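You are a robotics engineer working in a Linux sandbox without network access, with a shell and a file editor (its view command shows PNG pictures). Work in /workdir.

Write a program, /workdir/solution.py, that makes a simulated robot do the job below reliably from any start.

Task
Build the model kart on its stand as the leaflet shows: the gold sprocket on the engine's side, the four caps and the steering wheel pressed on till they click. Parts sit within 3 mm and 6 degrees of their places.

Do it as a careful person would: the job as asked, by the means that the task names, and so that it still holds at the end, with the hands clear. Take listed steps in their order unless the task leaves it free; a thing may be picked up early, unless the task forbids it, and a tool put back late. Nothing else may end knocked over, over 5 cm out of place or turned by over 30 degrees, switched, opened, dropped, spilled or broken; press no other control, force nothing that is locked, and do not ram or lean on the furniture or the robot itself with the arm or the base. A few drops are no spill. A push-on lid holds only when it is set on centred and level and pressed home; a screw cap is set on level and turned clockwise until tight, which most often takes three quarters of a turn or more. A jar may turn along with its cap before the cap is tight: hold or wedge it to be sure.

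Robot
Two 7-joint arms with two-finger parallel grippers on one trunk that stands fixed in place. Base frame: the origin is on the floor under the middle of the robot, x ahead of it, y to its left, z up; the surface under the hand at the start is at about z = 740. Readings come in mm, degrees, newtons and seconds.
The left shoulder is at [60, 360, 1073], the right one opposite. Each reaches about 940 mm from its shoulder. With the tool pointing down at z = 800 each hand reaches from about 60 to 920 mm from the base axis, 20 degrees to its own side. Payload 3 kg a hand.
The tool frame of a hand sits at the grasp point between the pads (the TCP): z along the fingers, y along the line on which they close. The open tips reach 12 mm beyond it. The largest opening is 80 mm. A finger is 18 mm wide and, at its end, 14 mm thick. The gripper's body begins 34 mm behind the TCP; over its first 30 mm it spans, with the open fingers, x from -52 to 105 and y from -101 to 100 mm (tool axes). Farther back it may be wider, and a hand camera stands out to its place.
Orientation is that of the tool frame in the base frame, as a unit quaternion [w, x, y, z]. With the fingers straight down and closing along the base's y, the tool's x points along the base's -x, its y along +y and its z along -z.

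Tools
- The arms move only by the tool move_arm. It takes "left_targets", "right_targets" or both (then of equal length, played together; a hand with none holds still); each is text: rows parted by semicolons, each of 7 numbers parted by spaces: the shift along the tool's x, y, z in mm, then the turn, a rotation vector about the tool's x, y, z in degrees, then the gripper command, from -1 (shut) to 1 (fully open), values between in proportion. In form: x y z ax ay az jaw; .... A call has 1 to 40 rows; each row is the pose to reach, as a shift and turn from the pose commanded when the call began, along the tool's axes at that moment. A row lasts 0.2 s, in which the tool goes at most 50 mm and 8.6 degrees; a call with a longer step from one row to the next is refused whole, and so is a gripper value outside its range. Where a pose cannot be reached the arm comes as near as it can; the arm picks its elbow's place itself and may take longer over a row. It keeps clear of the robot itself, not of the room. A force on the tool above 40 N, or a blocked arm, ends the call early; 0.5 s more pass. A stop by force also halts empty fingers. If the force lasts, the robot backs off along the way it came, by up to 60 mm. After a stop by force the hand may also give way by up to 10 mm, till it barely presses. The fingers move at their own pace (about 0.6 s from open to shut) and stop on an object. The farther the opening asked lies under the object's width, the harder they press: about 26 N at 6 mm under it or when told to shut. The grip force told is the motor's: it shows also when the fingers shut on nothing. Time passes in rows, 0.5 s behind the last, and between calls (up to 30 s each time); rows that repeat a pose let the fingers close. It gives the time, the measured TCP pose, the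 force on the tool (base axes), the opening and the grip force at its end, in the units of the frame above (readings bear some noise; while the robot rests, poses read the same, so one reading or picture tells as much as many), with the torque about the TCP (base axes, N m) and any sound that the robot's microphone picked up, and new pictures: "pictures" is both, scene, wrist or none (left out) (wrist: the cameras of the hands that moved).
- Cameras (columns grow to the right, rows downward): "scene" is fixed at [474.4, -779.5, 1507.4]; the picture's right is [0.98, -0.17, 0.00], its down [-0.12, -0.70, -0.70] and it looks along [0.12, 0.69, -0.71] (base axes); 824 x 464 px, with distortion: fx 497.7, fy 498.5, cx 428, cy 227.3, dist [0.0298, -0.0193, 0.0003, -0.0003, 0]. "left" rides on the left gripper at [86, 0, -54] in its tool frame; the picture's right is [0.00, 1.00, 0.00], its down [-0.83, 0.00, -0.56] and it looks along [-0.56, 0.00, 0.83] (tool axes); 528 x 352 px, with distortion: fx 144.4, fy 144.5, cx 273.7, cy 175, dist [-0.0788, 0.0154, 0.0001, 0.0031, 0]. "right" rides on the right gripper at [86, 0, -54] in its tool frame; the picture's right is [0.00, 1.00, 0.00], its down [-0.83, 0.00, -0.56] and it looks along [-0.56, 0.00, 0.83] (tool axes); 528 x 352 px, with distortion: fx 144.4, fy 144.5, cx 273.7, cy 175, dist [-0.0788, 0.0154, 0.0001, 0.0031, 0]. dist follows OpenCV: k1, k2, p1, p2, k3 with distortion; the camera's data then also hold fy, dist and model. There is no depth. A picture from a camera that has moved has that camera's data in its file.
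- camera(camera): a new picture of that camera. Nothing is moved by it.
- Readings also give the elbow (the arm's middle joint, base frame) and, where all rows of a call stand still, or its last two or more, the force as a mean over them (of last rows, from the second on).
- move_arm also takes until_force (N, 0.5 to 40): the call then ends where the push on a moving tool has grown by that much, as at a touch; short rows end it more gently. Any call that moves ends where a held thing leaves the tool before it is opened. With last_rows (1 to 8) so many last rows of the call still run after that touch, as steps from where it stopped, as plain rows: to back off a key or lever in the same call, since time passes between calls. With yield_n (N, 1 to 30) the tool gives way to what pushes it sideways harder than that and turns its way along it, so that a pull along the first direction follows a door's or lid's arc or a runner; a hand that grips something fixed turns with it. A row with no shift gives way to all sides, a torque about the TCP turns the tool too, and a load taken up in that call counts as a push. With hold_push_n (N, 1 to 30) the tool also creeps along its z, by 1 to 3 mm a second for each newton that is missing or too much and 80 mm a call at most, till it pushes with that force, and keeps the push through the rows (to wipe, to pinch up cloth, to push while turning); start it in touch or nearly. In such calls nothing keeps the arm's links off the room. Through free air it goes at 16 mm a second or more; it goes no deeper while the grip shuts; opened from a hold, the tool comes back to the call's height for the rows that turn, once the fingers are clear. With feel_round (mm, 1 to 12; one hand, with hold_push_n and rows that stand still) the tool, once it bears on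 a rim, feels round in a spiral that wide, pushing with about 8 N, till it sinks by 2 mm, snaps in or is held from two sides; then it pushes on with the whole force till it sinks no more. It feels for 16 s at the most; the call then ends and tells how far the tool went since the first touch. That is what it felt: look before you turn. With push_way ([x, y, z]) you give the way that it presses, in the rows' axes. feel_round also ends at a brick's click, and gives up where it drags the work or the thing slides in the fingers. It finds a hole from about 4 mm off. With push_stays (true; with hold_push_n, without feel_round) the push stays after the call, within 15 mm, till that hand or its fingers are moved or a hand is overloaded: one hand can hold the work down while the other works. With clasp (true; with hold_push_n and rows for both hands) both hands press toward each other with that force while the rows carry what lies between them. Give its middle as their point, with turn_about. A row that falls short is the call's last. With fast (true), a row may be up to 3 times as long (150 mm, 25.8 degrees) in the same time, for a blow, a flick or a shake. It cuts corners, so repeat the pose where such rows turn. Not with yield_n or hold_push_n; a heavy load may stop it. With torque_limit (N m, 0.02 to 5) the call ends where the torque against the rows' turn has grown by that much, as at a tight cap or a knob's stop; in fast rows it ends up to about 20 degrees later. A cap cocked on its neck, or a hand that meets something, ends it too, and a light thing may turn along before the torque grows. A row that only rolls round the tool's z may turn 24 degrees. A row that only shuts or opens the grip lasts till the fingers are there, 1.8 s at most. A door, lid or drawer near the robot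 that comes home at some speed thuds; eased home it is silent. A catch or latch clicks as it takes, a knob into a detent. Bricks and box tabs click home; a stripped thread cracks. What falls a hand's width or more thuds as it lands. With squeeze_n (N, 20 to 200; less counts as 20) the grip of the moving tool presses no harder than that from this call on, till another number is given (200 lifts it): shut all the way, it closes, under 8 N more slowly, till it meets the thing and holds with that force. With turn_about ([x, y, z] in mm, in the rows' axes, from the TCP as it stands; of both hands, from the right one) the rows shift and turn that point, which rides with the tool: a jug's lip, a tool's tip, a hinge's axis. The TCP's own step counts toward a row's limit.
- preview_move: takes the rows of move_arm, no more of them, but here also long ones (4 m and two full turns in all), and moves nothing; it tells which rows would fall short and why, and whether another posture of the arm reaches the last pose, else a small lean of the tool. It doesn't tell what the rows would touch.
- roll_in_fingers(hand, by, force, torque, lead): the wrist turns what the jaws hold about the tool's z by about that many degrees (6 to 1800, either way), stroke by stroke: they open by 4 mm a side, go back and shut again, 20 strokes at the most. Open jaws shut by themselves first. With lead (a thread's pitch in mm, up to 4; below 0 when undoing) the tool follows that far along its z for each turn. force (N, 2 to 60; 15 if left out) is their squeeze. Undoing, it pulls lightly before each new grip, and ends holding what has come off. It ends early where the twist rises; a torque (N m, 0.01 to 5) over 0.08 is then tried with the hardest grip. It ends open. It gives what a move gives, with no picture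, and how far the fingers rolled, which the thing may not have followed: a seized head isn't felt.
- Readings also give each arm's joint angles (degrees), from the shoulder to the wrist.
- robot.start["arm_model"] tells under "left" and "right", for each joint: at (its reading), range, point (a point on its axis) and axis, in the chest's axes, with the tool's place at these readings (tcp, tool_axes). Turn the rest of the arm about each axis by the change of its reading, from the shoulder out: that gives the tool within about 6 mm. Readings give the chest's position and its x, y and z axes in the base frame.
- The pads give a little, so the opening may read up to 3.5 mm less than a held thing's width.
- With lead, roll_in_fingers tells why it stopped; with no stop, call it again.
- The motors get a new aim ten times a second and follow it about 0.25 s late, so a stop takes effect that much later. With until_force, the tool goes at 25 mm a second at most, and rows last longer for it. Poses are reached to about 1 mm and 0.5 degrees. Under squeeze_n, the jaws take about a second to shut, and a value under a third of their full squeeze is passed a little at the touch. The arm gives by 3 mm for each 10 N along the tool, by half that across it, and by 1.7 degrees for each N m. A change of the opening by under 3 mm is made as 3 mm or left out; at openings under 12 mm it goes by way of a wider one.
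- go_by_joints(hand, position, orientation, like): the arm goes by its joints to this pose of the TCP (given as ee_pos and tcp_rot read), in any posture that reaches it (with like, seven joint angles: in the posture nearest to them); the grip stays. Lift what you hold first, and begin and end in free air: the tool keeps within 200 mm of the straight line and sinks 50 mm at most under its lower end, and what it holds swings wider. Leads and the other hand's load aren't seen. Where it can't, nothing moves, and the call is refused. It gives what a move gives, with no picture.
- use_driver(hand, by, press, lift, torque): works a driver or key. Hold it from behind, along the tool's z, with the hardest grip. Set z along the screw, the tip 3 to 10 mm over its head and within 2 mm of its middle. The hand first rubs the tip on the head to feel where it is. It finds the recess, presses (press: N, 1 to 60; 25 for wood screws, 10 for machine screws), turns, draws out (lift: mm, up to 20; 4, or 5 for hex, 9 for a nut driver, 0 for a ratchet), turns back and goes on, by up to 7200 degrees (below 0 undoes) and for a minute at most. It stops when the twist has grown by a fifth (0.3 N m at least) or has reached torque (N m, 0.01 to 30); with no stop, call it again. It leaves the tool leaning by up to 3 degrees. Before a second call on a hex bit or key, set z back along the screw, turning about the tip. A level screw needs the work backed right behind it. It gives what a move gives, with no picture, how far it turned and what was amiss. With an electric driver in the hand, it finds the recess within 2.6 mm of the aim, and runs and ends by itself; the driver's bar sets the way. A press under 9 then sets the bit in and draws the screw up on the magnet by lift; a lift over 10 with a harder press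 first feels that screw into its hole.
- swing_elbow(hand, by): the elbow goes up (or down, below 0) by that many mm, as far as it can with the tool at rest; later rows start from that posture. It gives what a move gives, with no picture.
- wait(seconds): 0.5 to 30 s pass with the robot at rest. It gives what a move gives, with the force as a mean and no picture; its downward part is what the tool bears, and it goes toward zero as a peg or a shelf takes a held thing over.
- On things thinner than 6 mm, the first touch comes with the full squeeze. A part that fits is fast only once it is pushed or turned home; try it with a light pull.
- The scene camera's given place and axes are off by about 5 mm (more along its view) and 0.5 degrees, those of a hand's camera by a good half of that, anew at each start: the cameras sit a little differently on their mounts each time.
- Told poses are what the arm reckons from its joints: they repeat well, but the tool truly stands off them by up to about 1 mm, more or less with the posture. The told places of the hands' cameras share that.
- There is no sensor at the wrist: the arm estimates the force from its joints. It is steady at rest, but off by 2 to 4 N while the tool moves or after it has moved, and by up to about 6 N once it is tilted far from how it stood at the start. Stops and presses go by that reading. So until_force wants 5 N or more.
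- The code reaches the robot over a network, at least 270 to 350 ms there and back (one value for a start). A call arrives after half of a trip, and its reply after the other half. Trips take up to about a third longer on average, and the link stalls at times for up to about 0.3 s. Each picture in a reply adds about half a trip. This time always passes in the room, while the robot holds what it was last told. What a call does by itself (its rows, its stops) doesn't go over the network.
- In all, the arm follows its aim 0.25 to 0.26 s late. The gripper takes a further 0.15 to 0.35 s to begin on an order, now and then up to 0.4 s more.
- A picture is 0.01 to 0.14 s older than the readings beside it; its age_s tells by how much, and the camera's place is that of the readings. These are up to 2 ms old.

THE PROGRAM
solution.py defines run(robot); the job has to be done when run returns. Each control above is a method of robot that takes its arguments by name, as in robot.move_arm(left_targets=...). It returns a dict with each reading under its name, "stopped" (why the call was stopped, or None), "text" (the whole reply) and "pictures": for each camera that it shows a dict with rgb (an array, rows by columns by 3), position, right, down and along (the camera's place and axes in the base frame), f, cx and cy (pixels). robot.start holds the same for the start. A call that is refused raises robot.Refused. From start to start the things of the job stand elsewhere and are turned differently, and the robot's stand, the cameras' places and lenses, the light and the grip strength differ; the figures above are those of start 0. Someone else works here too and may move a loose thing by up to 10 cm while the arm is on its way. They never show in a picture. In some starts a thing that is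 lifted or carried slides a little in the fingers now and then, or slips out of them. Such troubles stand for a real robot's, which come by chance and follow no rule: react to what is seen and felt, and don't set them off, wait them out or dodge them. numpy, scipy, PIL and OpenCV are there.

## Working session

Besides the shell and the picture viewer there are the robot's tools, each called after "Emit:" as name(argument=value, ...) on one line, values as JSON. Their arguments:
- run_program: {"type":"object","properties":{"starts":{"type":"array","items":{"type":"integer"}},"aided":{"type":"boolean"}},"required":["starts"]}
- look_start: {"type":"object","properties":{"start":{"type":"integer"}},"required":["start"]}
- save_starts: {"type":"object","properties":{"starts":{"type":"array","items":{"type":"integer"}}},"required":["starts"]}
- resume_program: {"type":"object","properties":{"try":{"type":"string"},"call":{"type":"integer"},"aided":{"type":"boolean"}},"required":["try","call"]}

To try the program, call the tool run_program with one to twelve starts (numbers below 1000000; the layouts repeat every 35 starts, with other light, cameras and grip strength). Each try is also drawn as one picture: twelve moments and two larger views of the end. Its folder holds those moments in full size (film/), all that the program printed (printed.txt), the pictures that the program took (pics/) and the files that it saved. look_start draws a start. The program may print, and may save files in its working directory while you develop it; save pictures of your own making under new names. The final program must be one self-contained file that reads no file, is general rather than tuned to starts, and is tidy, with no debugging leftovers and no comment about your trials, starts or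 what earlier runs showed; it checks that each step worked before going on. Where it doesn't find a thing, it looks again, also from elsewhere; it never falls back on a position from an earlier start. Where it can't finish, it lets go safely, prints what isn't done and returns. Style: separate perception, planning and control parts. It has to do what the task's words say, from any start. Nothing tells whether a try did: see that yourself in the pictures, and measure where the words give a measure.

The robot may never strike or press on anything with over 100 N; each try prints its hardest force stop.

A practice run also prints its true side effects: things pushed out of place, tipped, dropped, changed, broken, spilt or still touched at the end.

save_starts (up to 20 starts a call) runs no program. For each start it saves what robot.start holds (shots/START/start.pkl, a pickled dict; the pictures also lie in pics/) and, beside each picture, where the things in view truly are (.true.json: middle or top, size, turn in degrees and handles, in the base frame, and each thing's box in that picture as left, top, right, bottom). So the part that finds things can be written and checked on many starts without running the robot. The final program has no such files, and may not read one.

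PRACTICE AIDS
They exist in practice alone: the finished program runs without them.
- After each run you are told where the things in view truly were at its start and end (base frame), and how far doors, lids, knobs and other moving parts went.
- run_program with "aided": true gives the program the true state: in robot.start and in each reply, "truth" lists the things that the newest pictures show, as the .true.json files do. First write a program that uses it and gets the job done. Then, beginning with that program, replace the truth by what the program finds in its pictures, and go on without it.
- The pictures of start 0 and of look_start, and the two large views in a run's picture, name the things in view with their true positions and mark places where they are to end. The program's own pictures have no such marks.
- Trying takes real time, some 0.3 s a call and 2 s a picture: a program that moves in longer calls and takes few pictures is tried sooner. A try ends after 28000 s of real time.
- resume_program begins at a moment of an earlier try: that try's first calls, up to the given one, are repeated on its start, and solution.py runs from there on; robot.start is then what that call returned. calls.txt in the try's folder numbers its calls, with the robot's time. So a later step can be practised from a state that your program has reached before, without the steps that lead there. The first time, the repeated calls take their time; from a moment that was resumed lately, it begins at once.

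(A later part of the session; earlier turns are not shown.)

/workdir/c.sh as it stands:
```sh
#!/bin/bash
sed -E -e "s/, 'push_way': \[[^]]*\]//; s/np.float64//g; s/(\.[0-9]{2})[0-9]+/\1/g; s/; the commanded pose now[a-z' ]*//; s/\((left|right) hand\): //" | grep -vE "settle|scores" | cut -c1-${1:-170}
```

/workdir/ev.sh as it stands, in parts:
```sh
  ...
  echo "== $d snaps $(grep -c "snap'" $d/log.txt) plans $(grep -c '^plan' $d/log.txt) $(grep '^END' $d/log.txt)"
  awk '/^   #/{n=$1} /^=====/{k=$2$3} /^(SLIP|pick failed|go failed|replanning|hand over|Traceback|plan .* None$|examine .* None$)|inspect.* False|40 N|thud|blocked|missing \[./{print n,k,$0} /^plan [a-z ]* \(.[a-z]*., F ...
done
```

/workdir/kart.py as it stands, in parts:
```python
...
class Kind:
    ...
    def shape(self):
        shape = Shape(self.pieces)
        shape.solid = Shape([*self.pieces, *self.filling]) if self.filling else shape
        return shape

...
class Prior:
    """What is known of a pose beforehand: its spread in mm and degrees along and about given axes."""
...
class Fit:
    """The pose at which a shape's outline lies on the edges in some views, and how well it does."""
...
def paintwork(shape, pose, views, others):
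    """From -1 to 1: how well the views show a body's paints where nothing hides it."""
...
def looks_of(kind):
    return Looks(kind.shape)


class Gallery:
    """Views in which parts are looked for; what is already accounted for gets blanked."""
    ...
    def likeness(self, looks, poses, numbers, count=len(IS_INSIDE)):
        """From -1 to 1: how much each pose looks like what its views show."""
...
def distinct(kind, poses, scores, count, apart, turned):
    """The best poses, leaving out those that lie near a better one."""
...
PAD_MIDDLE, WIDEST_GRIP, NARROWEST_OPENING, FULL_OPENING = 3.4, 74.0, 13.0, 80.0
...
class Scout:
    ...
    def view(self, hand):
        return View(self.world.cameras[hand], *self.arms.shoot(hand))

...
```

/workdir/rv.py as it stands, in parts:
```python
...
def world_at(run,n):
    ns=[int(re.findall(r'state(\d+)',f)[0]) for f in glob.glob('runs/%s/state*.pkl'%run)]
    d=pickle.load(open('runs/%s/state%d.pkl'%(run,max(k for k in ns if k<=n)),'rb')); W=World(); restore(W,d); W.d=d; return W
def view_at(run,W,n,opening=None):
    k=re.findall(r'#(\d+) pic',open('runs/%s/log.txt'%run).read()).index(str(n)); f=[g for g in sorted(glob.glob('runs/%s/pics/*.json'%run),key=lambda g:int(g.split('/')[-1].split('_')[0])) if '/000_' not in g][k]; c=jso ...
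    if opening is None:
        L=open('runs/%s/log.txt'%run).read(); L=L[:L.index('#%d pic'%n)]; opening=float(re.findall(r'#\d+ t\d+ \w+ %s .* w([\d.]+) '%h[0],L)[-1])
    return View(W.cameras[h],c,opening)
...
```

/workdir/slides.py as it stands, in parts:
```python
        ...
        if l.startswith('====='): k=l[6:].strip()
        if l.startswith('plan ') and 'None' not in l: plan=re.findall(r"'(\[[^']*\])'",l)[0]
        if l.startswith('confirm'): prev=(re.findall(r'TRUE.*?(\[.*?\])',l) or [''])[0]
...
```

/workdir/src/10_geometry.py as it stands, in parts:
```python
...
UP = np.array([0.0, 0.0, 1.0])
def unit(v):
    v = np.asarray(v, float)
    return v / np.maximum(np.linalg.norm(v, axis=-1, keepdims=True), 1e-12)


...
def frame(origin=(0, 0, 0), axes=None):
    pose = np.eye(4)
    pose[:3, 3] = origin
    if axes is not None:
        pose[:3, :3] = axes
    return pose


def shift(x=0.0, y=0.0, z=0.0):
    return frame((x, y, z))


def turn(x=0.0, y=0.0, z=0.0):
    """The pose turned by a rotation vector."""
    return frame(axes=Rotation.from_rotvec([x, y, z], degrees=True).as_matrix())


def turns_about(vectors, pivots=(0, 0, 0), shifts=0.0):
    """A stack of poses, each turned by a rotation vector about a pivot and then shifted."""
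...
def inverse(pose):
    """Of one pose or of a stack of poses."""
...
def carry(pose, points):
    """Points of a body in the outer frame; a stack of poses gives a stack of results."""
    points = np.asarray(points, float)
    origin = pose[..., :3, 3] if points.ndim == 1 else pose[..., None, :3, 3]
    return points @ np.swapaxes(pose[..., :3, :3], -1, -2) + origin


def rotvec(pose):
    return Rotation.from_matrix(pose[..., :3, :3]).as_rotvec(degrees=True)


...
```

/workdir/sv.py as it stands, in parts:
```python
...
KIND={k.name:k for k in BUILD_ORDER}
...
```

```bash
cd /workdir; cat > stats.py <<'E'
import sys,re,glob,numpy as np,collections
H=collections.defaultdict(list); I=collections.defaultdict(list)
for d in sorted(sum((glob.glob('runs/%s*'%a) for a in sys.argv[1:]),[])):
    k=None; first=True
    for l in open(d+'/log.txt'):
        if l.startswith('====='): k=l[6:].strip()
        if l.startswith('grip '): first=True
        if l.startswith('in hand'):
            H[k,first].append(float(l.split(']')[1].split()[0])); first=False
        m=re.match(r'inspect ([a-z ]*) (\d) \[.*?\] (\S+) (True|False)',l)
        if m: I[m[1],m[2]].append(float(m[3]))
q=lambda v:' '.join('%5.2f'%x for x in np.percentile(v,[0,10,25,50,90]))+' n%-3d'%len(v) if v else '-'
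for k in dict.fromkeys(k for k,_ in H): print('%-16s first'%k,q(H[k,True]),'| aim',q(H[k,False]))
for k in dict.fromkeys(k for k,_ in I): print('%-16s 1v'%k,q(I[k,'1']),'| 4v',q(I[k,'4']),'| 2v',q(I[k,'2']))
E
python stats.py 019 020; grep -E "^inspect (seat|steering column|radiator)" runs/020_start45/log.txt | ./c.sh 170 | head -20; sed -n 1,60p src/30_views.py
```

```text
rear axle        first  0.51  1.06  1.12  1.14  1.25 n13  | aim  0.52  0.86  0.89  0.95  1.03 n14 
axle cap         first  0.90  1.09  1.13  1.25  1.42 n33  | aim  0.61  0.85  0.94  1.14  1.35 n27 
front wheel      first  0.81  0.94  1.02  1.15  1.24 n28  | aim  0.61  0.84  1.01  1.13  1.21 n34 
kingpin cap      first  0.39  0.80  1.00  1.16  1.29 n26  | aim  0.91  0.95  0.98  1.09  1.19 n26 
seat             first  0.99  1.03  1.10  1.25  1.35 n18  | aim  0.77  0.89  0.94  1.01  1.09 n15 
radiator         first  0.31  0.86  0.96  1.05  1.16 n19  | aim  0.19  0.26  0.41  0.50  0.97 n27 
engine           first  0.68  0.71  0.76  0.92  1.04 n19  | aim  0.50  0.63  0.78  0.94  1.05 n29 
fuel tank        first  0.44  0.65  0.77  0.89  1.17 n15  | aim  0.10  0.39  0.52  0.72  1.09 n20 
silencer         first  0.62  0.64  0.68  0.73  0.84 n14  | aim  0.56  0.59  0.62  0.68  0.80 n15 
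steering column  first  0.58  0.81  0.89  1.04  1.12 n14  | aim  0.49  0.62  0.68  0.82  1.01 n20 
steering wheel   first  0.86  0.98  1.12  1.22  1.31 n13  | aim  0.68  0.73  0.82  0.94  1.02 n13 
nose cone        first  1.17  1.20  1.29  1.40  1.52 n17  | aim  1.11  1.29  1.33  1.38  1.45 n14 
number panel     first  0.43  0.57  0.89  0.97  1.17 n15  | aim  0.29  0.31  0.53  0.60  0.84 n25 
rear bumper      first  0.60  1.16  1.39  1.42  1.57 n14  | aim  0.66  1.09  1.24  1.27  1.40 n18 
side pod         first  0.94  1.12  1.26  1.37  1.46 n32  | aim  0.56  0.99  1.19  1.31  1.40 n32 
rear axle        1v  0.43  0.67  0.77  0.89  1.04 n9   | 4v - | 2v -
front wheel      1v -0.14  1.04  1.08  1.12  1.18 n19  | 4v - | 2v  0.17  0.17  0.17  0.17  0.17 n1  
seat             1v  0.85  0.96  1.06  1.10  1.24 n9   | 4v  0.45  0.51  0.91  0.96  1.12 n14  | 2v -
radiator         1v  0.11  0.50  0.68  0.83  0.99 n10  | 4v  0.54  0.56  0.62  0.73  0.84 n13  | 2v -0.06  0.03  0.16  0.38  0.72 n2  
engine           1v  0.79  0.81  0.85  0.89  1.00 n9   | 4v  0.57  0.67  0.70  0.73  0.90 n13  | 2v -
fuel tank        1v  0.16  0.16  0.25  0.35  0.94 n9   | 4v  0.09  0.55  0.60  0.72  0.93 n12  | 2v  0.11  0.46  0.85  0.98  1.13 n6  
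silencer         1v  0.62  0.69  0.72  0.75  0.79 n9   | 4v  0.66  0.67  0.68  0.77  0.84 n14  | 2v  0.77  0.77  0.77  0.77  0.77 n1  
steering column  1v  0.49  0.75  0.84  0.88  0.93 n9   | 4v  0.15  0.15  0.15  0.15  0.15 n1   | 2v  0.27  0.30  0.35  0.42  0.55 n2  
nose cone        1v  1.39  1.40  1.41  1.44  1.48 n10  | 4v  0.29  1.12  1.23  1.31  1.39 n14  | 2v  0.23  0.23  0.23  0.23  0.23 n1  
number panel     1v  0.40  0.58  0.75  0.80  0.85 n9   | 4v  0.72  0.77  0.81  0.84  0.87 n14  | 2v  0.82  0.82  0.82  0.82  0.82 n1  
rear bumper      1v  1.18  1.25  1.28  1.32  1.41 n9   | 4v  1.11  1.14  1.16  1.18  1.37 n14  | 2v -
side pod         1v  1.14  1.20  1.26  1.38  1.43 n17  | 4v  0.90  1.09  1.25  1.33  1.40 n28  | 2v -
inspect seat 1 [-0.1 0.2 0.4 | 0.0 -0.2 0.1] 0.99 True at 546.9 70.2 797.8 yaw -90 tilt 0 TRUE  seat [-0.9 -0.2 -0.8] yaw -90.0 tilt 0
inspect radiator 1 [-0.3 0.1 1.3 | 0.5 0.7 -1.4] 0.86 True at 586.1 66.3 796.0 yaw 89 tilt 1 TRUE iator [ 0.9  0.7 -3. ] yaw -90.0 tilt 0
inspect steering column 1 [-0.0 0.1 1.2 | 0.1 0.5 -0.5] 0.9 True at 546.0 12.4 795.6 yaw -90 tilt 1 TRUE olumn [-1.   1.6 -1.6] yaw -90.0 tilt 0
inspect seat 4 [0.2 -0.3 -2.7 | 0.4 -0.4 0.0] 0.45 True at 546.2 68.0 793.6 yaw -90 tilt 1 TRUE  seat [  0.8 -23.    5.4] yaw -25.0 tilt 67
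inspect radiator 4 [0.1 0.2 1.8 | -3.0 -0.9 -0.0] 0.54 True at 589.3 66.8 796.1 yaw -90 tilt 3 TRUE iator [-1.3  1.2 -2.1] yaw -91.0 tilt 4
inspect seat 4 [0.3 0.1 -2.0 | -1.3 0.6 1.1] 0.51 True at 546.9 67.8 794.0 yaw -89 tilt 1 TRUE  seat [  0.1 -15.8   6. ] yaw -19.0 tilt 88
inspect radiator 4 [-0.2 0.3 3.0 | -9.1 -1.3 -0.5] 0.55 False at 591.8 67.7 796.8 yaw -91 tilt 9 TRUE iator [-1.8  0.3 -1.8] yaw -90.0 tilt 10
inspect radiator 2 [0.0 0.1 5.2 | -10.0 -3.0 0.7] 0.81 False at 592.0 68.3 798.9 yaw -89 tilt 10 TRUE iator [-2.  -0.3 -3.9] yaw -90.0 tilt 10
inspect radiator 1 [0.0 0.0 4.6 | -0.4 10.9 0.0] 0.11 False at 587.9 74.1 799.4 yaw 90 tilt 11
inspect radiator 2 [-0.1 0.0 0.6 | -0.3 -0.2 -0.2] -0.06 False at 588.0 68.8 795.9 yaw 90 tilt 0
inspect seat 4 [0.1 0.2 -2.2 | -3.0 -0.4 2.1] 0.51 True at 547.9 68.5 793.0 yaw -88 tilt 3
# ======================================================================================
# Perception: colours and pictures
# ======================================================================================

# Each paint is a mix of clouds: share, middle and spread in (lightness, redness, blueness).
PAINTS = {
    MAT: [(0.1, 4.21, -0.38, -0.21, 0.22, 0.04, 0.03), (0.9, 4.57, -0.43, -0.23, 0.19, 0.03, 0.02)],
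    WOOD: [(0.1, 4.30, 0.14, -0.22, 0.36, 0.05, 0.11), (0.9, 4.94, 0.18, -0.27, 0.21, 0.03, 0.03)],
    BLACK: [(0.2, 3.43, -0.15, -0.13, 0.38, 0.10, 0.05), (0.8, 3.82, 0.03, -0.01, 0.34, 0.04, 0.03)],
    GREY: [(0.3, 4.10, -0.04, -0.06, 0.26, 0.07, 0.04), (0.7, 4.80, 0.02, 0.02, 0.26, 0.03, 0.03)],
    STEEL: [(0.3, 4.14, -0.30, -0.18, 0.26, 0.09, 0.05), (0.2, 4.37, -0.07, -0.01, 0.31, 0.07, 0.12),
            (0.5, 4.85, 0.02, -0.01, 0.32, 0.04, 0.04)],
    WHITE: [(0.3, 4.49, -0.05, -0.10, 0.25, 0.05, 0.04), (0.7, 5.20, 0.06, -0.04, 0.22, 0.05, 0.03)],
    RED: [(0.2, 3.84, 0.94, -0.24, 0.24, 0.19, 0.06), (0.8, 4.38, 1.02, -0.10, 0.22, 0.13, 0.04)],
    ORANGE: [(0.5, 4.39, 0.74, -0.67, 0.31, 0.05, 0.09), (0.5, 4.66, 0.65, -0.48, 0.21, 0.06, 0.07)],
    YELLOW: [(0.6, 4.36, 0.20, -1.37, 0.33, 0.04, 0.24), (0.4, 4.71, 0.19, -1.04, 0.21, 0.04, 0.15)],
    GOLD: [(0.4, 3.76, 0.10, -1.22, 0.25, 0.16, 0.27), (0.6, 4.44, 0.21, -0.93, 0.31, 0.08, 0.21)],
    BLUE: [(0.7, 4.47, -0.34, 0.52, 0.24, 0.06, 0.04), (0.3, 4.50, -0.22, 0.43, 0.26, 0.06, 0.05)],
    PURPLE: [(0.4, 3.98, 0.17, 0.42, 0.24, 0.07, 0.08), (0.6, 4.16, 0.31, 0.59, 0.20, 0.04, 0.05)],
    GREEN: [(0.4, 3.98, -0.65, -0.56, 0.24, 0.07, 0.05), (0.6, 4.21, -0.47, -0.44, 0.25, 0.07, 0.06)],
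    PAPER: [(0.7, 4.95, 0.06, -0.08, 0.25, 0.03, 0.03), (0.3, 4.50, 0.08, -0.07, 0.40, 0.10, 0.06)],
}
MAT_RGB, WOOD_RGB = np.array([70.0, 112.0, 87.0]), np.array([162.0, 134.0, 100.0])
TONE_LOW, TONE_STEP, TONE_BINS = np.array([2.4, -1.0, -1.9]), np.array([0.14, 0.035, 0.035]), (25, 72, 80)
UNSEEN = int(np.prod(TONE_BINS))
CAMERA_IN_TOOL = frame((86, 0, -54)) @ turn(y=-34.2) @ turn(z=90)
LAST_CLEAR_ROW = 272
FLAT_SIZE, FLAT_FOCAL, FLAT_MIDDLE = (880, 450), 200.0, np.array([440.0, 290.0])


def features_of(rgb):
    """Lightness, redness and blueness of white-balanced colours."""
    logs = np.log(rgb + 10)
    return np.stack([logs.mean(-1), logs[..., 0] - logs[..., 1], logs[..., 2] - logs[..., 1]], axis=-1)


def tones_of(rgb):
    """The number of the bin that each colour falls in."""
    bins = np.clip(np.rint((features_of(rgb) - TONE_LOW) / TONE_STEP), 0, np.array(TONE_BINS) - 1).astype(np.int32)
    return (bins[..., 0] * TONE_BINS[1] + bins[..., 1]) * TONE_BINS[2] + bins[..., 2]


def tone_votes():
    """How much each tone speaks for each paint, pure or blurred into the ground: from -1 to 1; 0 if unseen."""
    features = (TONE_LOW + TONE_STEP * np.indices(TONE_BINS).reshape(3, -1).T).astype(np.float32)
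    blurs = [(0.7, 0.0, MAT_RGB)] + [(0.05, part, rgb) for part in (0.12, 0.25, 0.4) for rgb in (MAT_RGB, WOOD_RGB)]
    chances = np.zeros((len(PAINTS), UNSEEN), np.float32)
    for paint, clouds in PAINTS.items():
        for (share, light, red, blue, *spread), (weight, part, ground) in itertools.product(clouds, blurs):
            rgb = np.exp(light - (red + blue) / 3 + np.array([red, 0, blue])) - 10
            middle, spread = features_of((1 - part) * rgb + part * ground), 1.15 * np.array(spread)
            off = ((features - middle.astype(np.float32)) / spread.astype(np.float32)) ** 2 @ np.ones(3, np.float32)
            chances[paint] += share * weight / spread.prod() / (1 + off / 9) ** 6
    shares = np.array([1.0 if paint in (MAT, WOOD) else 0.03 for paint in PAINTS])
    rest = shares @ chances - shares[:, None] * chances + 0.3
    return np.pad((chances - rest) / (chances + rest), ((0, 0), (0, 1))).astype(np.float32)


VOTES = tone_votes()
```

```bash
cd /workdir; sed -n 60,192p src/30_views.py; cat sv.py | head -60; cat devtail.py 2>/dev/null | head -120; cat build.sh
```

```text
def greenish(rgb):
    return (rgb[..., 1] > 1.2 * rgb[..., 0]) & (rgb[..., 1] > 1.1 * rgb[..., 2]) & (rgb[..., 1] > 55)


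class Lens:
    """Turns points in a camera's axes into pixels."""

    def __init__(self, picture):
        self.focal = np.array([picture["f"], picture.get("fy", picture["f"])])
        self.middle = np.array([picture["cx"], picture["cy"]])
        self.dist = np.array(picture.get("dist", np.zeros(5)), float)

    def project(self, local):
        """Points behind the camera come out far off the picture."""
        depth = np.maximum(local[..., 2], 1e-2)
        x, y = np.clip(local[..., 0] / depth, -4, 4), np.clip(local[..., 1] / depth, -4, 4)
        k1, k2, p1, p2, k3 = self.dist
        r2 = x * x + y * y
        gain = 1 + r2 * (k1 + r2 * (k2 + r2 * k3))
        bent = np.stack([x * gain + 2 * p1 * x * y + p2 * (r2 + 2 * x * x),
                         y * gain + 2 * p2 * x * y + p1 * (r2 + 2 * y * y)], axis=-1)
        return bent * self.focal + self.middle


def camera_pose(picture):
    axes = np.c_[picture["right"], picture["down"], picture["along"]]
    return frame(picture["position"], Rotation.from_matrix(axes).as_matrix())


def mount_of(pairs):
    """From pairs of told tool and camera poses: the camera's place on the tool, and the tool's bias against it."""
    tools, cameras = map(np.array, zip(*pairs))
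    matrix = np.vstack([*(np.c_[tool[:3, :3], np.eye(3)] for tool in tools), np.c_[np.zeros((3, 3)), 0.3 * np.eye(3)]])
    place, bias = np.split(np.linalg.lstsq(matrix, np.r_[(cameras - tools)[:, :3, 3].ravel(), 0, 0, 0], rcond=None)[0], 2)
    return frame(place, Rotation.from_matrix((inverse(tools) @ cameras)[:, :3, :3]).mean().as_matrix()), bias


class Camera(Lens):
    """A hand camera: its lens, its white balance, and how it sits off its told place."""

    def __init__(self, pictures, in_tool):
        super().__init__(pictures[0])
        self.in_tool = in_tool
        colours = np.array([cv2.blur(picture["rgb"], (3, 3))[:LAST_CLEAR_ROW:3, ::3] for picture in pictures], float)
        self.gain = (MAT_RGB / np.median(colours[greenish(colours)], axis=0)).astype(np.float32)
        self.last_column = pictures[0]["rgb"].shape[1] - 1
        self.offset = np.zeros(6)
        flat = (np.stack(np.meshgrid(*map(np.arange, FLAT_SIZE)), axis=-1) - FLAT_MIDDLE) / FLAT_FOCAL
        self.sources = self.project(np.dstack([flat, np.ones(flat.shape[:2])])).astype(np.float32)

    @property
    def mount(self):
        return frame(self.offset[:3]) @ turn(*self.offset[3:])

    def holds(self, pixels, margin=3):
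        return ((pixels[..., 0] > margin) & (pixels[..., 0] < self.last_column - margin)
                & (pixels[..., 1] > margin) & (pixels[..., 1] < LAST_CLEAR_ROW))


def sample(image, pixels):
    """Bilinear samples of an image at a two-dimensional array of pixels."""
    if pixels.size == 0:
        return np.zeros((*pixels.shape[:2], 3), np.float32)
    pixels = pixels.astype(np.float32)
    return cv2.remap(image, pixels[..., 0], pixels[..., 1], cv2.INTER_LINEAR, borderMode=cv2.BORDER_REPLICATE)


class View:
    """One picture of a hand camera, with the place that it was taken from."""

    def __init__(self, camera, picture, opening):
        self.camera, self.told = camera, camera_pose(picture)
        self.tool = self.told @ inverse(camera.in_tool)
        self.fingers = fingers(self.tool, opening)
        self.image = cv2.GaussianBlur(picture["rgb"].astype(np.float32), (0, 0), 0.6) * camera.gain
        self.remount()

    def remount(self):
        self.pose = self.told @ self.camera.mount
        self.eye = self.pose[:3, 3]
        lens = np.c_[np.diag([FLAT_FOCAL, FLAT_FOCAL, 0])[:, :2], [*FLAT_MIDDLE, 1]]
        self.flat = lens @ inverse(self.pose)[:3]

    def project(self, points):
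        return self.camera.project((points - self.eye) @ self.pose[:3, :3])

    def flat_tones(self):
        """The tones of the picture with its distortion taken out, and with the fingers blanked."""
        tones = tones_of(sample(self.image, self.camera.sources))
        tones[~self.camera.holds(self.camera.sources, 1)] = UNSEEN
        tones[[0, -1]] = tones[:, [0, -1]] = UNSEEN
        for shape, pose in self.fingers:
            self.blank(tones, shape, pose, 2.0)
        return tones

    def blank(self, tones, shape, pose, margin, only_its_paints=False):
        """Marks the flat tones that a body covers as unseen."""
        flat = self.flat @ pose
        for number, piece in enumerate(shape.pieces):
            spots = piece.core @ flat[:, :3].T + flat[:, 3]
            if spots[:, 2].min() < 20:
                spots = shape.edges[shape.edges[:, 13] == number, :3] @ flat[:, :3].T + flat[:, 3]
                spots = spots[spots[:, 2] > 20]
            if len(spots):
                hull = cv2.convexHull(np.rint(spots[:, :2] / spots[:, 2:]).astype(np.int32))
                rim = (piece.rounding + margin) * FLAT_FOCAL / spots[:, 2].mean()
                canvas, mark = (np.zeros(tones.shape, np.uint8), 1) if only_its_paints else (tones, UNSEEN)
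                cv2.fillConvexPoly(canvas, hull, mark)
                cv2.polylines(canvas, [hull], True, mark, max(1, round(2 * rim)))
                if only_its_paints:
                    covered = np.flatnonzero(canvas)
                    tones.flat[covered[VOTES[shape.colours[number], tones.flat[covered]] > -0.3]] = UNSEEN


def mat_middle(pictures):
    """Where the green mat lies, roughly, from pictures of any cameras; None if it doesn't show."""
    grid = np.stack(np.meshgrid(np.arange(100.0, 1200, 10), np.arange(-900.0, 900, 10),
                                TABLE_GUESS + MAT_OVER_TABLE), axis=-1)[:, :, 0]
    green = np.zeros(grid.shape[:2], bool)
    for picture in pictures:
        local = carry(inverse(camera_pose(picture)), grid.reshape(-1, 3)).reshape(grid.shape)
        pixels = Lens(picture).project(local)
        inside = (unit(local)[..., 2] > 0.45) & np.all((pixels > 0) & (pixels < picture["rgb"].shape[1::-1]), axis=-1)
        green |= inside & greenish(sample(cv2.GaussianBlur(picture["rgb"], (0, 0), 1), pixels))
    patches, count = ndimage.label(ndimage.binary_opening(ndimage.binary_closing(green, iterations=2), iterations=2))
    if count == 0:
        return None
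    mat = grid[patches == np.argmax(np.bincount(patches.ravel())[1:]) + 1]
    return (mat.min(0) + mat.max(0)) / 2


import pickle,glob
from kart import *
from devlib import sheet
def loadsv(s):
    d=pickle.load(open(sorted(glob.glob('/workdir/runs/*_start%d/survey.pkl'%s))[-1],'rb'))
    for c in d['shots']: c['rgb']=cv2.imdecode(c['rgb'],1)
    return d
import time
from devlib import virt
TN={'rear axle':'kart rear axle','front wheel':'kart front wheel','seat':'kart seat','radiator':'kart radiator','engine':'kart engine','fuel tank':'kart fuel tank','silencer':'kart silencer','rear bumper':'kart rear bumper','steering wheel':'kart steering wheel'}
def cdict(v):
    R=v.pose[:3,:3]; c=v.camera; return dict(rgb=np.clip(v.image,0,255).astype(np.uint8),position=v.eye,right=R[:,0],down=R[:,1],along=R[:,2],f=c.focal[0],fy=c.focal[1],cx=c.middle[0],cy=c.middle[1],dist=c.dist)
def overlay(v,bodies,target,half,px=200,others=(),text=''):
    im,pr=virt(cdict(v),target,half,px,1.3,.75)
    for i,(sh,W) in enumerate(bodies):
        o=Outline(v,sh,W,[b for j,b in enumerate(bodies) if j!=i]+list(others)+v.fingers,1500)
        if len(o.own_points):
            for u in pr(carry(W,o.own_points)):
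                x,y=int(round(u[0])),int(round(u[1]))
                if 0<=x<px-1 and 0<=y<px-1: im[y,x]=(0,255,255) if i%2==0 else (255,0,255)
    cv2.putText(im,text,(2,12),0,.42,(255,255,255)); return im
def truths(d):
    T={}
    for tr in d['truth']:
        for t in tr: T[t['name'],round(t['centre'][0]),round(t['centre'][1])]=t
    return list(T.values())
def versus(p,T):
    c=[t for t in T if t['name']==TN.get(p.kind.name,p.kind.name)]
    if not c: return None
    t=min(c,key=lambda t:np.linalg.norm(t['centre']-p.centre)); tw=p.pose@p.kind.symmetries[:2]
    dy=min(abs((np.degrees(np.arctan2(q[1,0],q[0,0]))-t['yaw']+180)%360-180) for q in tw) if p.kind is not KINGPIN_CAP and t['tilt']<50 else 0
    return np.linalg.norm(t['centre']-p.centre),dy,(min(abs(tilt_of(q)-t['tilt']) for q in tw) if p.kind is not AXLE else 0),t
def setup(s):
    d=loadsv(s); W=World(); V=W.set_up({h:[(c,c['width']) for c in d['shots'] if c['cam']==h] for h in HANDS},np.array([*d['mat'],750.]),dict.fromkeys(HANDS,CAMERA_IN_TOOL)); return d,W,V
KIND={k.name:k for k in BUILD_ORDER}
def quick(s):
    d=loadsv(s); r=pickle.load(open('/workdir/v/r%d.pkl'%s,'rb')); W=World(); V=[]
    for h in HANDS:
        P=[c for c in d['shots'] if c['cam']==h]; W.cameras[h]=cam=Camera(P,CAMERA_IN_TOOL); cam.offset=r['off'][h]; V+=[View(cam,c,c['width']) for c in P]
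    W.chassis=r['chassis']; W.ground=Ground(W.chassis); W.leaflet=r['leaflet']; return d,W,V,r


# ---- dev tail ----
import os, pickle, time, traceback, resource
_log = {}
def note(*a):
    if 'f' in _log: print(*a, file=_log['f'], flush=True)
def tell(p): return '[%.1f %.1f %.1f | %.1f %.1f %.1f]' % (*p[:3, 3], *rotvec(p))
def show(p):
    s = 'at %.1f %.1f %.1f yaw %.0f tilt %.0f' % (*p.centre, np.degrees(np.arctan2(p.pose[1, 0], p.pose[0, 0])), tilt_of(p.pose))
    T = [t for t in _log.get('truth') or [] if p.kind.name.split()[-1] in t['name'] and np.linalg.norm(p.centre - t['centre']) < 25]
    if T:
        t = min(T, key=lambda t: np.linalg.norm(p.centre - t['centre'])); s += ' TRUE %s %s yaw %s tilt %s' % (t['name'][-5:], np.round(t['centre'] - p.centre, 1), t['yaw'], t['tilt'])
    return s
class Proxy:
    def __init__(s, robot): s.robot, s.start, s.Refused, s.n = robot, robot.start, robot.Refused, 0
    def __getattr__(s, name):
        def call(**k):
            r = getattr(s.robot, name)(**k); s.n += 1; h = k.get('hand') or k.get('camera') or ('left' if 'left_targets' in k else 'right')
            if r.get('truth'): _log['truth'] = r['truth']
            o = {a: b for a, b in k.items() if 'targets' not in a and a not in ('position', 'orientation', 'like', 'push_way')}
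            rows = k.get(h + '_targets', '').count(';') + 1; extra = {a: b for a, b in r.items() if a not in s.start and a != 'pictures' and 'joints allow' not in a and 'mean force' not in a and 'stopped in' not in a and 'stops so' not in a}
            if name != 'camera': note('   #%d t%.0f %s %s %dr %s -> %s F%s w%.1f %s %s' % (s.n, r['time'], name[:4], h[0], rows, o or '', r[h + '_ee_pos'], r[h + '_wrist_force'], r[h + '_grip_width'], (r['stopped'] or '').replace('the force on the tool changed by as much as was asked', 'TOUCH').replace('stopped in ', '')[:70], extra or ''))
            else: note('   #%d pic %s' % (s.n, h[0]))
            return r
        return call
def checkpoint(b):
    w = b.world; n = b.arms.robot.n
    pickle.dump(dict(n=n, cameras=w.cameras, chassis=w.chassis, ground=w.ground.pose, leaflet=w.leaflet, loose=[(p.kind.name, p.pose, p.score) for p in w.loose], fitted=[(k.name, p) for k, p in w.fitted], kin=b.arms.kinematics, asked=b.arms.asked, out=b.pilot.out) and
        dict(n=n, cameras={h: {a: v for a, v in vars(c).items() if a != 'sources'} for h, c in w.cameras.items()}, chassis=w.chassis, ground=w.ground.pose, leaflet=w.leaflet, loose=[(p.kind.name, p.pose, p.score) for p in w.loose], fitted=[(k.name, p) for k, p in w.fitted], start=_log['start'], biases=b.arms.biases, asked=b.arms.asked, out=b.pilot.out), open('state%d.pkl' % n, 'wb'))
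    note('== checkpoint', n, 'fitted', len(w.fitted), 'real %.0f cpu %.0f MB %.0f' % (time.time() - _log['t0'], time.process_time(), resource.getrusage(0).ru_maxrss / 1024))
def restore(w, d):
    K = {k.name: k for k in BUILD_ORDER}
    for h, c in d['cameras'].items():
        cam = w.cameras[h] = Camera.__new__(Camera); vars(cam).update(c)
        flat = (np.stack(np.meshgrid(*map(np.arange, FLAT_SIZE)), axis=-1) - FLAT_MIDDLE) / FLAT_FOCAL; cam.sources = cam.project(np.dstack([flat, np.ones(flat.shape[:2])])).astype(np.float32)
    w.chassis, w.ground, w.leaflet = d['chassis'], Ground(d['ground']), d['leaflet']; w.loose = [Sighting(K[n], p, s) for n, p, s in d['loose']]
    w.fitted = [(K[n], min(K[n].places, key=lambda q: np.abs(q - p).sum())) for n, p in d['fitted']]
Arms._pose0 = staticmethod(lambda r, h: frame(r[h + '_ee_pos'], Rotation.from_quat(np.roll(r[h + '_tcp_rot'], -1)).as_matrix()))
_run, _first, _fit = run, Scout.first_survey, Builder.fit
def run(robot):
    _log.update(f=open('log.txt', 'w'), t0=time.time()); P = Proxy(robot); d = None
    if robot.start['time'] > 1:
        d = pickle.load(open(open('/workdir/resume.txt').read().strip(), 'rb')); P.n = d['n']; P.start = {**d['start'], **robot.start}; P.start['pictures'] = {h: dict(position=(m := Arms._pose0(P.start, h) @ d['cameras'][h]['in_tool'])[:3, 3], right=m[:3, 0], down=m[:3, 1], along=m[:3, 2]) for h in HANDS}
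    _log['start'] = {k: P.start[k] for k in ('arm_model', 'chest position', 'chest axes')}
    def first(s):
        if d is None:
            _first(s); note('mounts', *(tell(m) for m in s.arms.mounts.values()), *(b.round(2) for b in s.arms.biases.values())); note('survey', tell(s.world.chassis), [(p.kind.name, round(p.score, 2), round(tilt_of(p.pose))) for p in s.world.loose if p.score < 1 or not p.upright], 'missing', [k.name for k in BUILD_ORDER if s.world.missing(k)]); checkpoint(s)
        else: restore(s.world, d); s.arms.asked, s.pilot.out, s.arms.biases = d['asked'], d['out'], d['biases']; s.arms.mounts = {h: c.in_tool for h, c in s.world.cameras.items()}; s.arms._read(s.arms.reply)
    def fit(s, kind, place):
        if not any(k is kind and p is place for k, p in s.world.fitted):
            if len(s.world.fitted) >= STOP_AT: raise Trouble('dev stop')
            note('=====', kind.name); _fit(s, kind, place)
    Scout.first_survey, Builder.fit = first, fit
    try: _run(P)
    except Exception: note(traceback.format_exc()); print(traceback.format_exc()[-600:])
    note('END real %.0f cpu %.0f' % (time.time() - _log['t0'], time.process_time()))
import numpy as _np; _np.set_printoptions(legacy='1.25')
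#!/bin/bash
# ./build.sh [stop_at] : kart.py and dev solution.py ; ./build.sh final : clean solution.py
cd /workdir; cat src/*.py devtail.py > kart.py
if [ "$1" = final ]; then cat src/*.py | grep -v '#dev$' > solution.py; else (cat kart.py; echo "STOP_AT = ${1:-99}") > solution.py; fi
```

```bash
cd /workdir; export OMP_NUM_THREADS=1 OPENBLAS_NUM_THREADS=1; grep -n "def turns_about" -A14 src/10_geometry.py; grep -n "def in_steps" -A14 src/10_geometry.py; cat > ih.py <<'E'
from rv import *
def untell(s):
    v=np.array(s.strip('[]').replace('|','').split(),float); return frame(v[:3])@turn(*v[3:])
def events(run):
    out=[]; k=g=n=None; i=0
    for l in open('runs/%s/log.txt'%run):
        if l.startswith('   #'): n=int(l.split()[0][1:])
        m=re.match(r'plan ([a-z ]*) \(',l)
        if m: k=KIND[m[1]]; g=inverse(untell(re.findall(r"'(\[[^']*\])'",l)[1])); i=0
        if l.startswith('hand over'): g=None
        if l.startswith('in hand') and g is not None:
            t=re.findall(r' at (\S+) (\S+) (\S+) yaw.*TRUE \S* *\S* *\[(.*?)\]',l)
            out.append((n,k,g,i,np.array(t[0][:3],float)+np.array(t[0][3].split(),float) if t else None)); i+=1
    return out
RUNS=[d[5:] for d in sorted(glob.glob('runs/019*')+glob.glob('runs/020*'))]
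E
cat > ih1.py <<'E'
from ih import *
import sys
def both(kind,in_hand,view):
    tool = view.tool
    pose, pad = tool @ in_hand, carry(tool, PAD_MIDDLE * UP)
    across = unit(np.cross(tool[:3, 1], UP))
    axes = np.c_[across, tool[:3, 1], np.cross(across, tool[:3, 1])]
    grid=np.array(list(itertools.product(np.arange(-12,13,2.),[0],np.arange(-30,5,2.),np.arange(-18,19,6.))))
    poses=turns_about(np.outer(grid[:,3],axes[:,1]),pad,grid[:,:3]@axes.T)@pose
    sc=Gallery([view]).likeness(looks_of(kind),poses,np.zeros((len(poses),1),int))
    seeds=[pose,shift(*-4*axes[:,2])@pose,*distinct(kind,poses,sc-0.003*np.abs(grid).sum(1),5,4,8)]
    out=[]
    for s in seeds:
        fit=Fit(kind.shape,Prior(s,(0.6, 0.3, 1.2, 0.7, 3, 0.7),axes),[view],(),point=carry(inverse(s),pad),most=400)
        lk=Gallery([view]).likeness(looks_of(kind),fit.pose[None],np.zeros((1,1),int))[0] if 0 else 0
        out.append([fit.agreement,paintwork(kind.shape,fit.pose,[view],()),*((carry(fit.pose,carry(inverse(pose),pad))-pad)@axes)[[0,2]],rotvec(fit.pose@inverse(pose))@axes[:,1],*carry(fit.pose,kind.shape.centre)])
        out[-1].append(fit.pose)
    P=np.array([o.pop() for o in out]); lk=Gallery([view]).likeness(looks_of(kind),P,np.zeros((len(P),1),int))
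    return np.c_[np.array(out),lk]
R=[]; rg=np.random.default_rng(int(sys.argv[1]))
for run in RUNS[int(sys.argv[1])::2]:
    W=world_at(run,9999)
    for n,k,g,i,T in events(run):
        if i>1: continue
        v=view_at(run,W,n); t=time.process_time(); r=both(k,g,v); t=time.process_time()-t
        off=np.array([rg.normal()*3,rg.uniform(3,min(25,0.8*k.shape.radius)),rg.normal()*4]); across=unit(np.cross(v.tool[:3,1],UP)); pad=carry(v.tool,PAD_MIDDLE*UP)
        g2=inverse(v.tool)@turns_about(off[2]*v.tool[None,:3,1],pad,(off[0]*across+off[1]*UP)[None])[0]@v.tool@g
        R.append((run,n,k.name,i,T,r,off,both(k,g2,v),carry(v.tool@g,k.shape.centre)))
    print(run,t,flush=True)
pickle.dump(R,open('v/ih%s.pkl'%sys.argv[1],'wb'))
E
./build.sh; (python ih1.py 0 > v/o0.txt 2>&1 & python ih1.py 1 > v/o1.txt 2>&1; wait); tail -n3 v/o0.txt v/o1.txt
```

```text
51:def turns_about(vectors, pivots=(0, 0, 0), shifts=0.0):
52-    """A stack of poses, each turned by a rotation vector about a pivot and then shifted."""
53-    poses = np.tile(np.eye(4), (len(vectors), 1, 1))
54-    poses[:, :3, :3] = Rotation.from_rotvec(vectors, degrees=True).as_matrix()
55-    pivots = np.broadcast_to(pivots, (len(vectors), 3))
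56-    poses[:, :3, 3] = pivots - np.einsum("nij,nj->ni", poses[:, :3, :3], pivots) + shifts
57-    return poses
58-
59-
60-def inverse(pose):
61-    """Of one pose or of a stack of poses."""
62-    back = np.zeros_like(pose)
63-    back[..., :3, :3] = np.swapaxes(pose[..., :3, :3], -1, -2)
64-    back[..., :3, 3] = -np.einsum("...ji,...j->...i", pose[..., :3, :3], pose[..., :3, 3])
65-    back[..., 3, 3] = 1
252:def in_steps(way, step, swing):
253-    """Poses along straight lines through waypoints, from after the first on, no farther apart than given."""
254-    poses = []
255-    for start, goal in zip(way, way[1:]):
256-        distance, angle = gap_between(start, goal)
257-        count = int(np.ceil(max(distance / step, angle / swing) - 1e-3))
258-        poses += [blend(start, goal, (k + 1) / count) for k in range(count)]
259-    return poses or [way[-1]]
260-
261-
==> v/o0.txt <==
020_start50 0.1433394299999975
020_start56 0.1458352889999901
020_start69 0.11660785000000828

==> v/o1.txt <==
020_start45 0.13007508999999828
020_start53 0.18231218999999754
020_start57 0.13671671999999546
```

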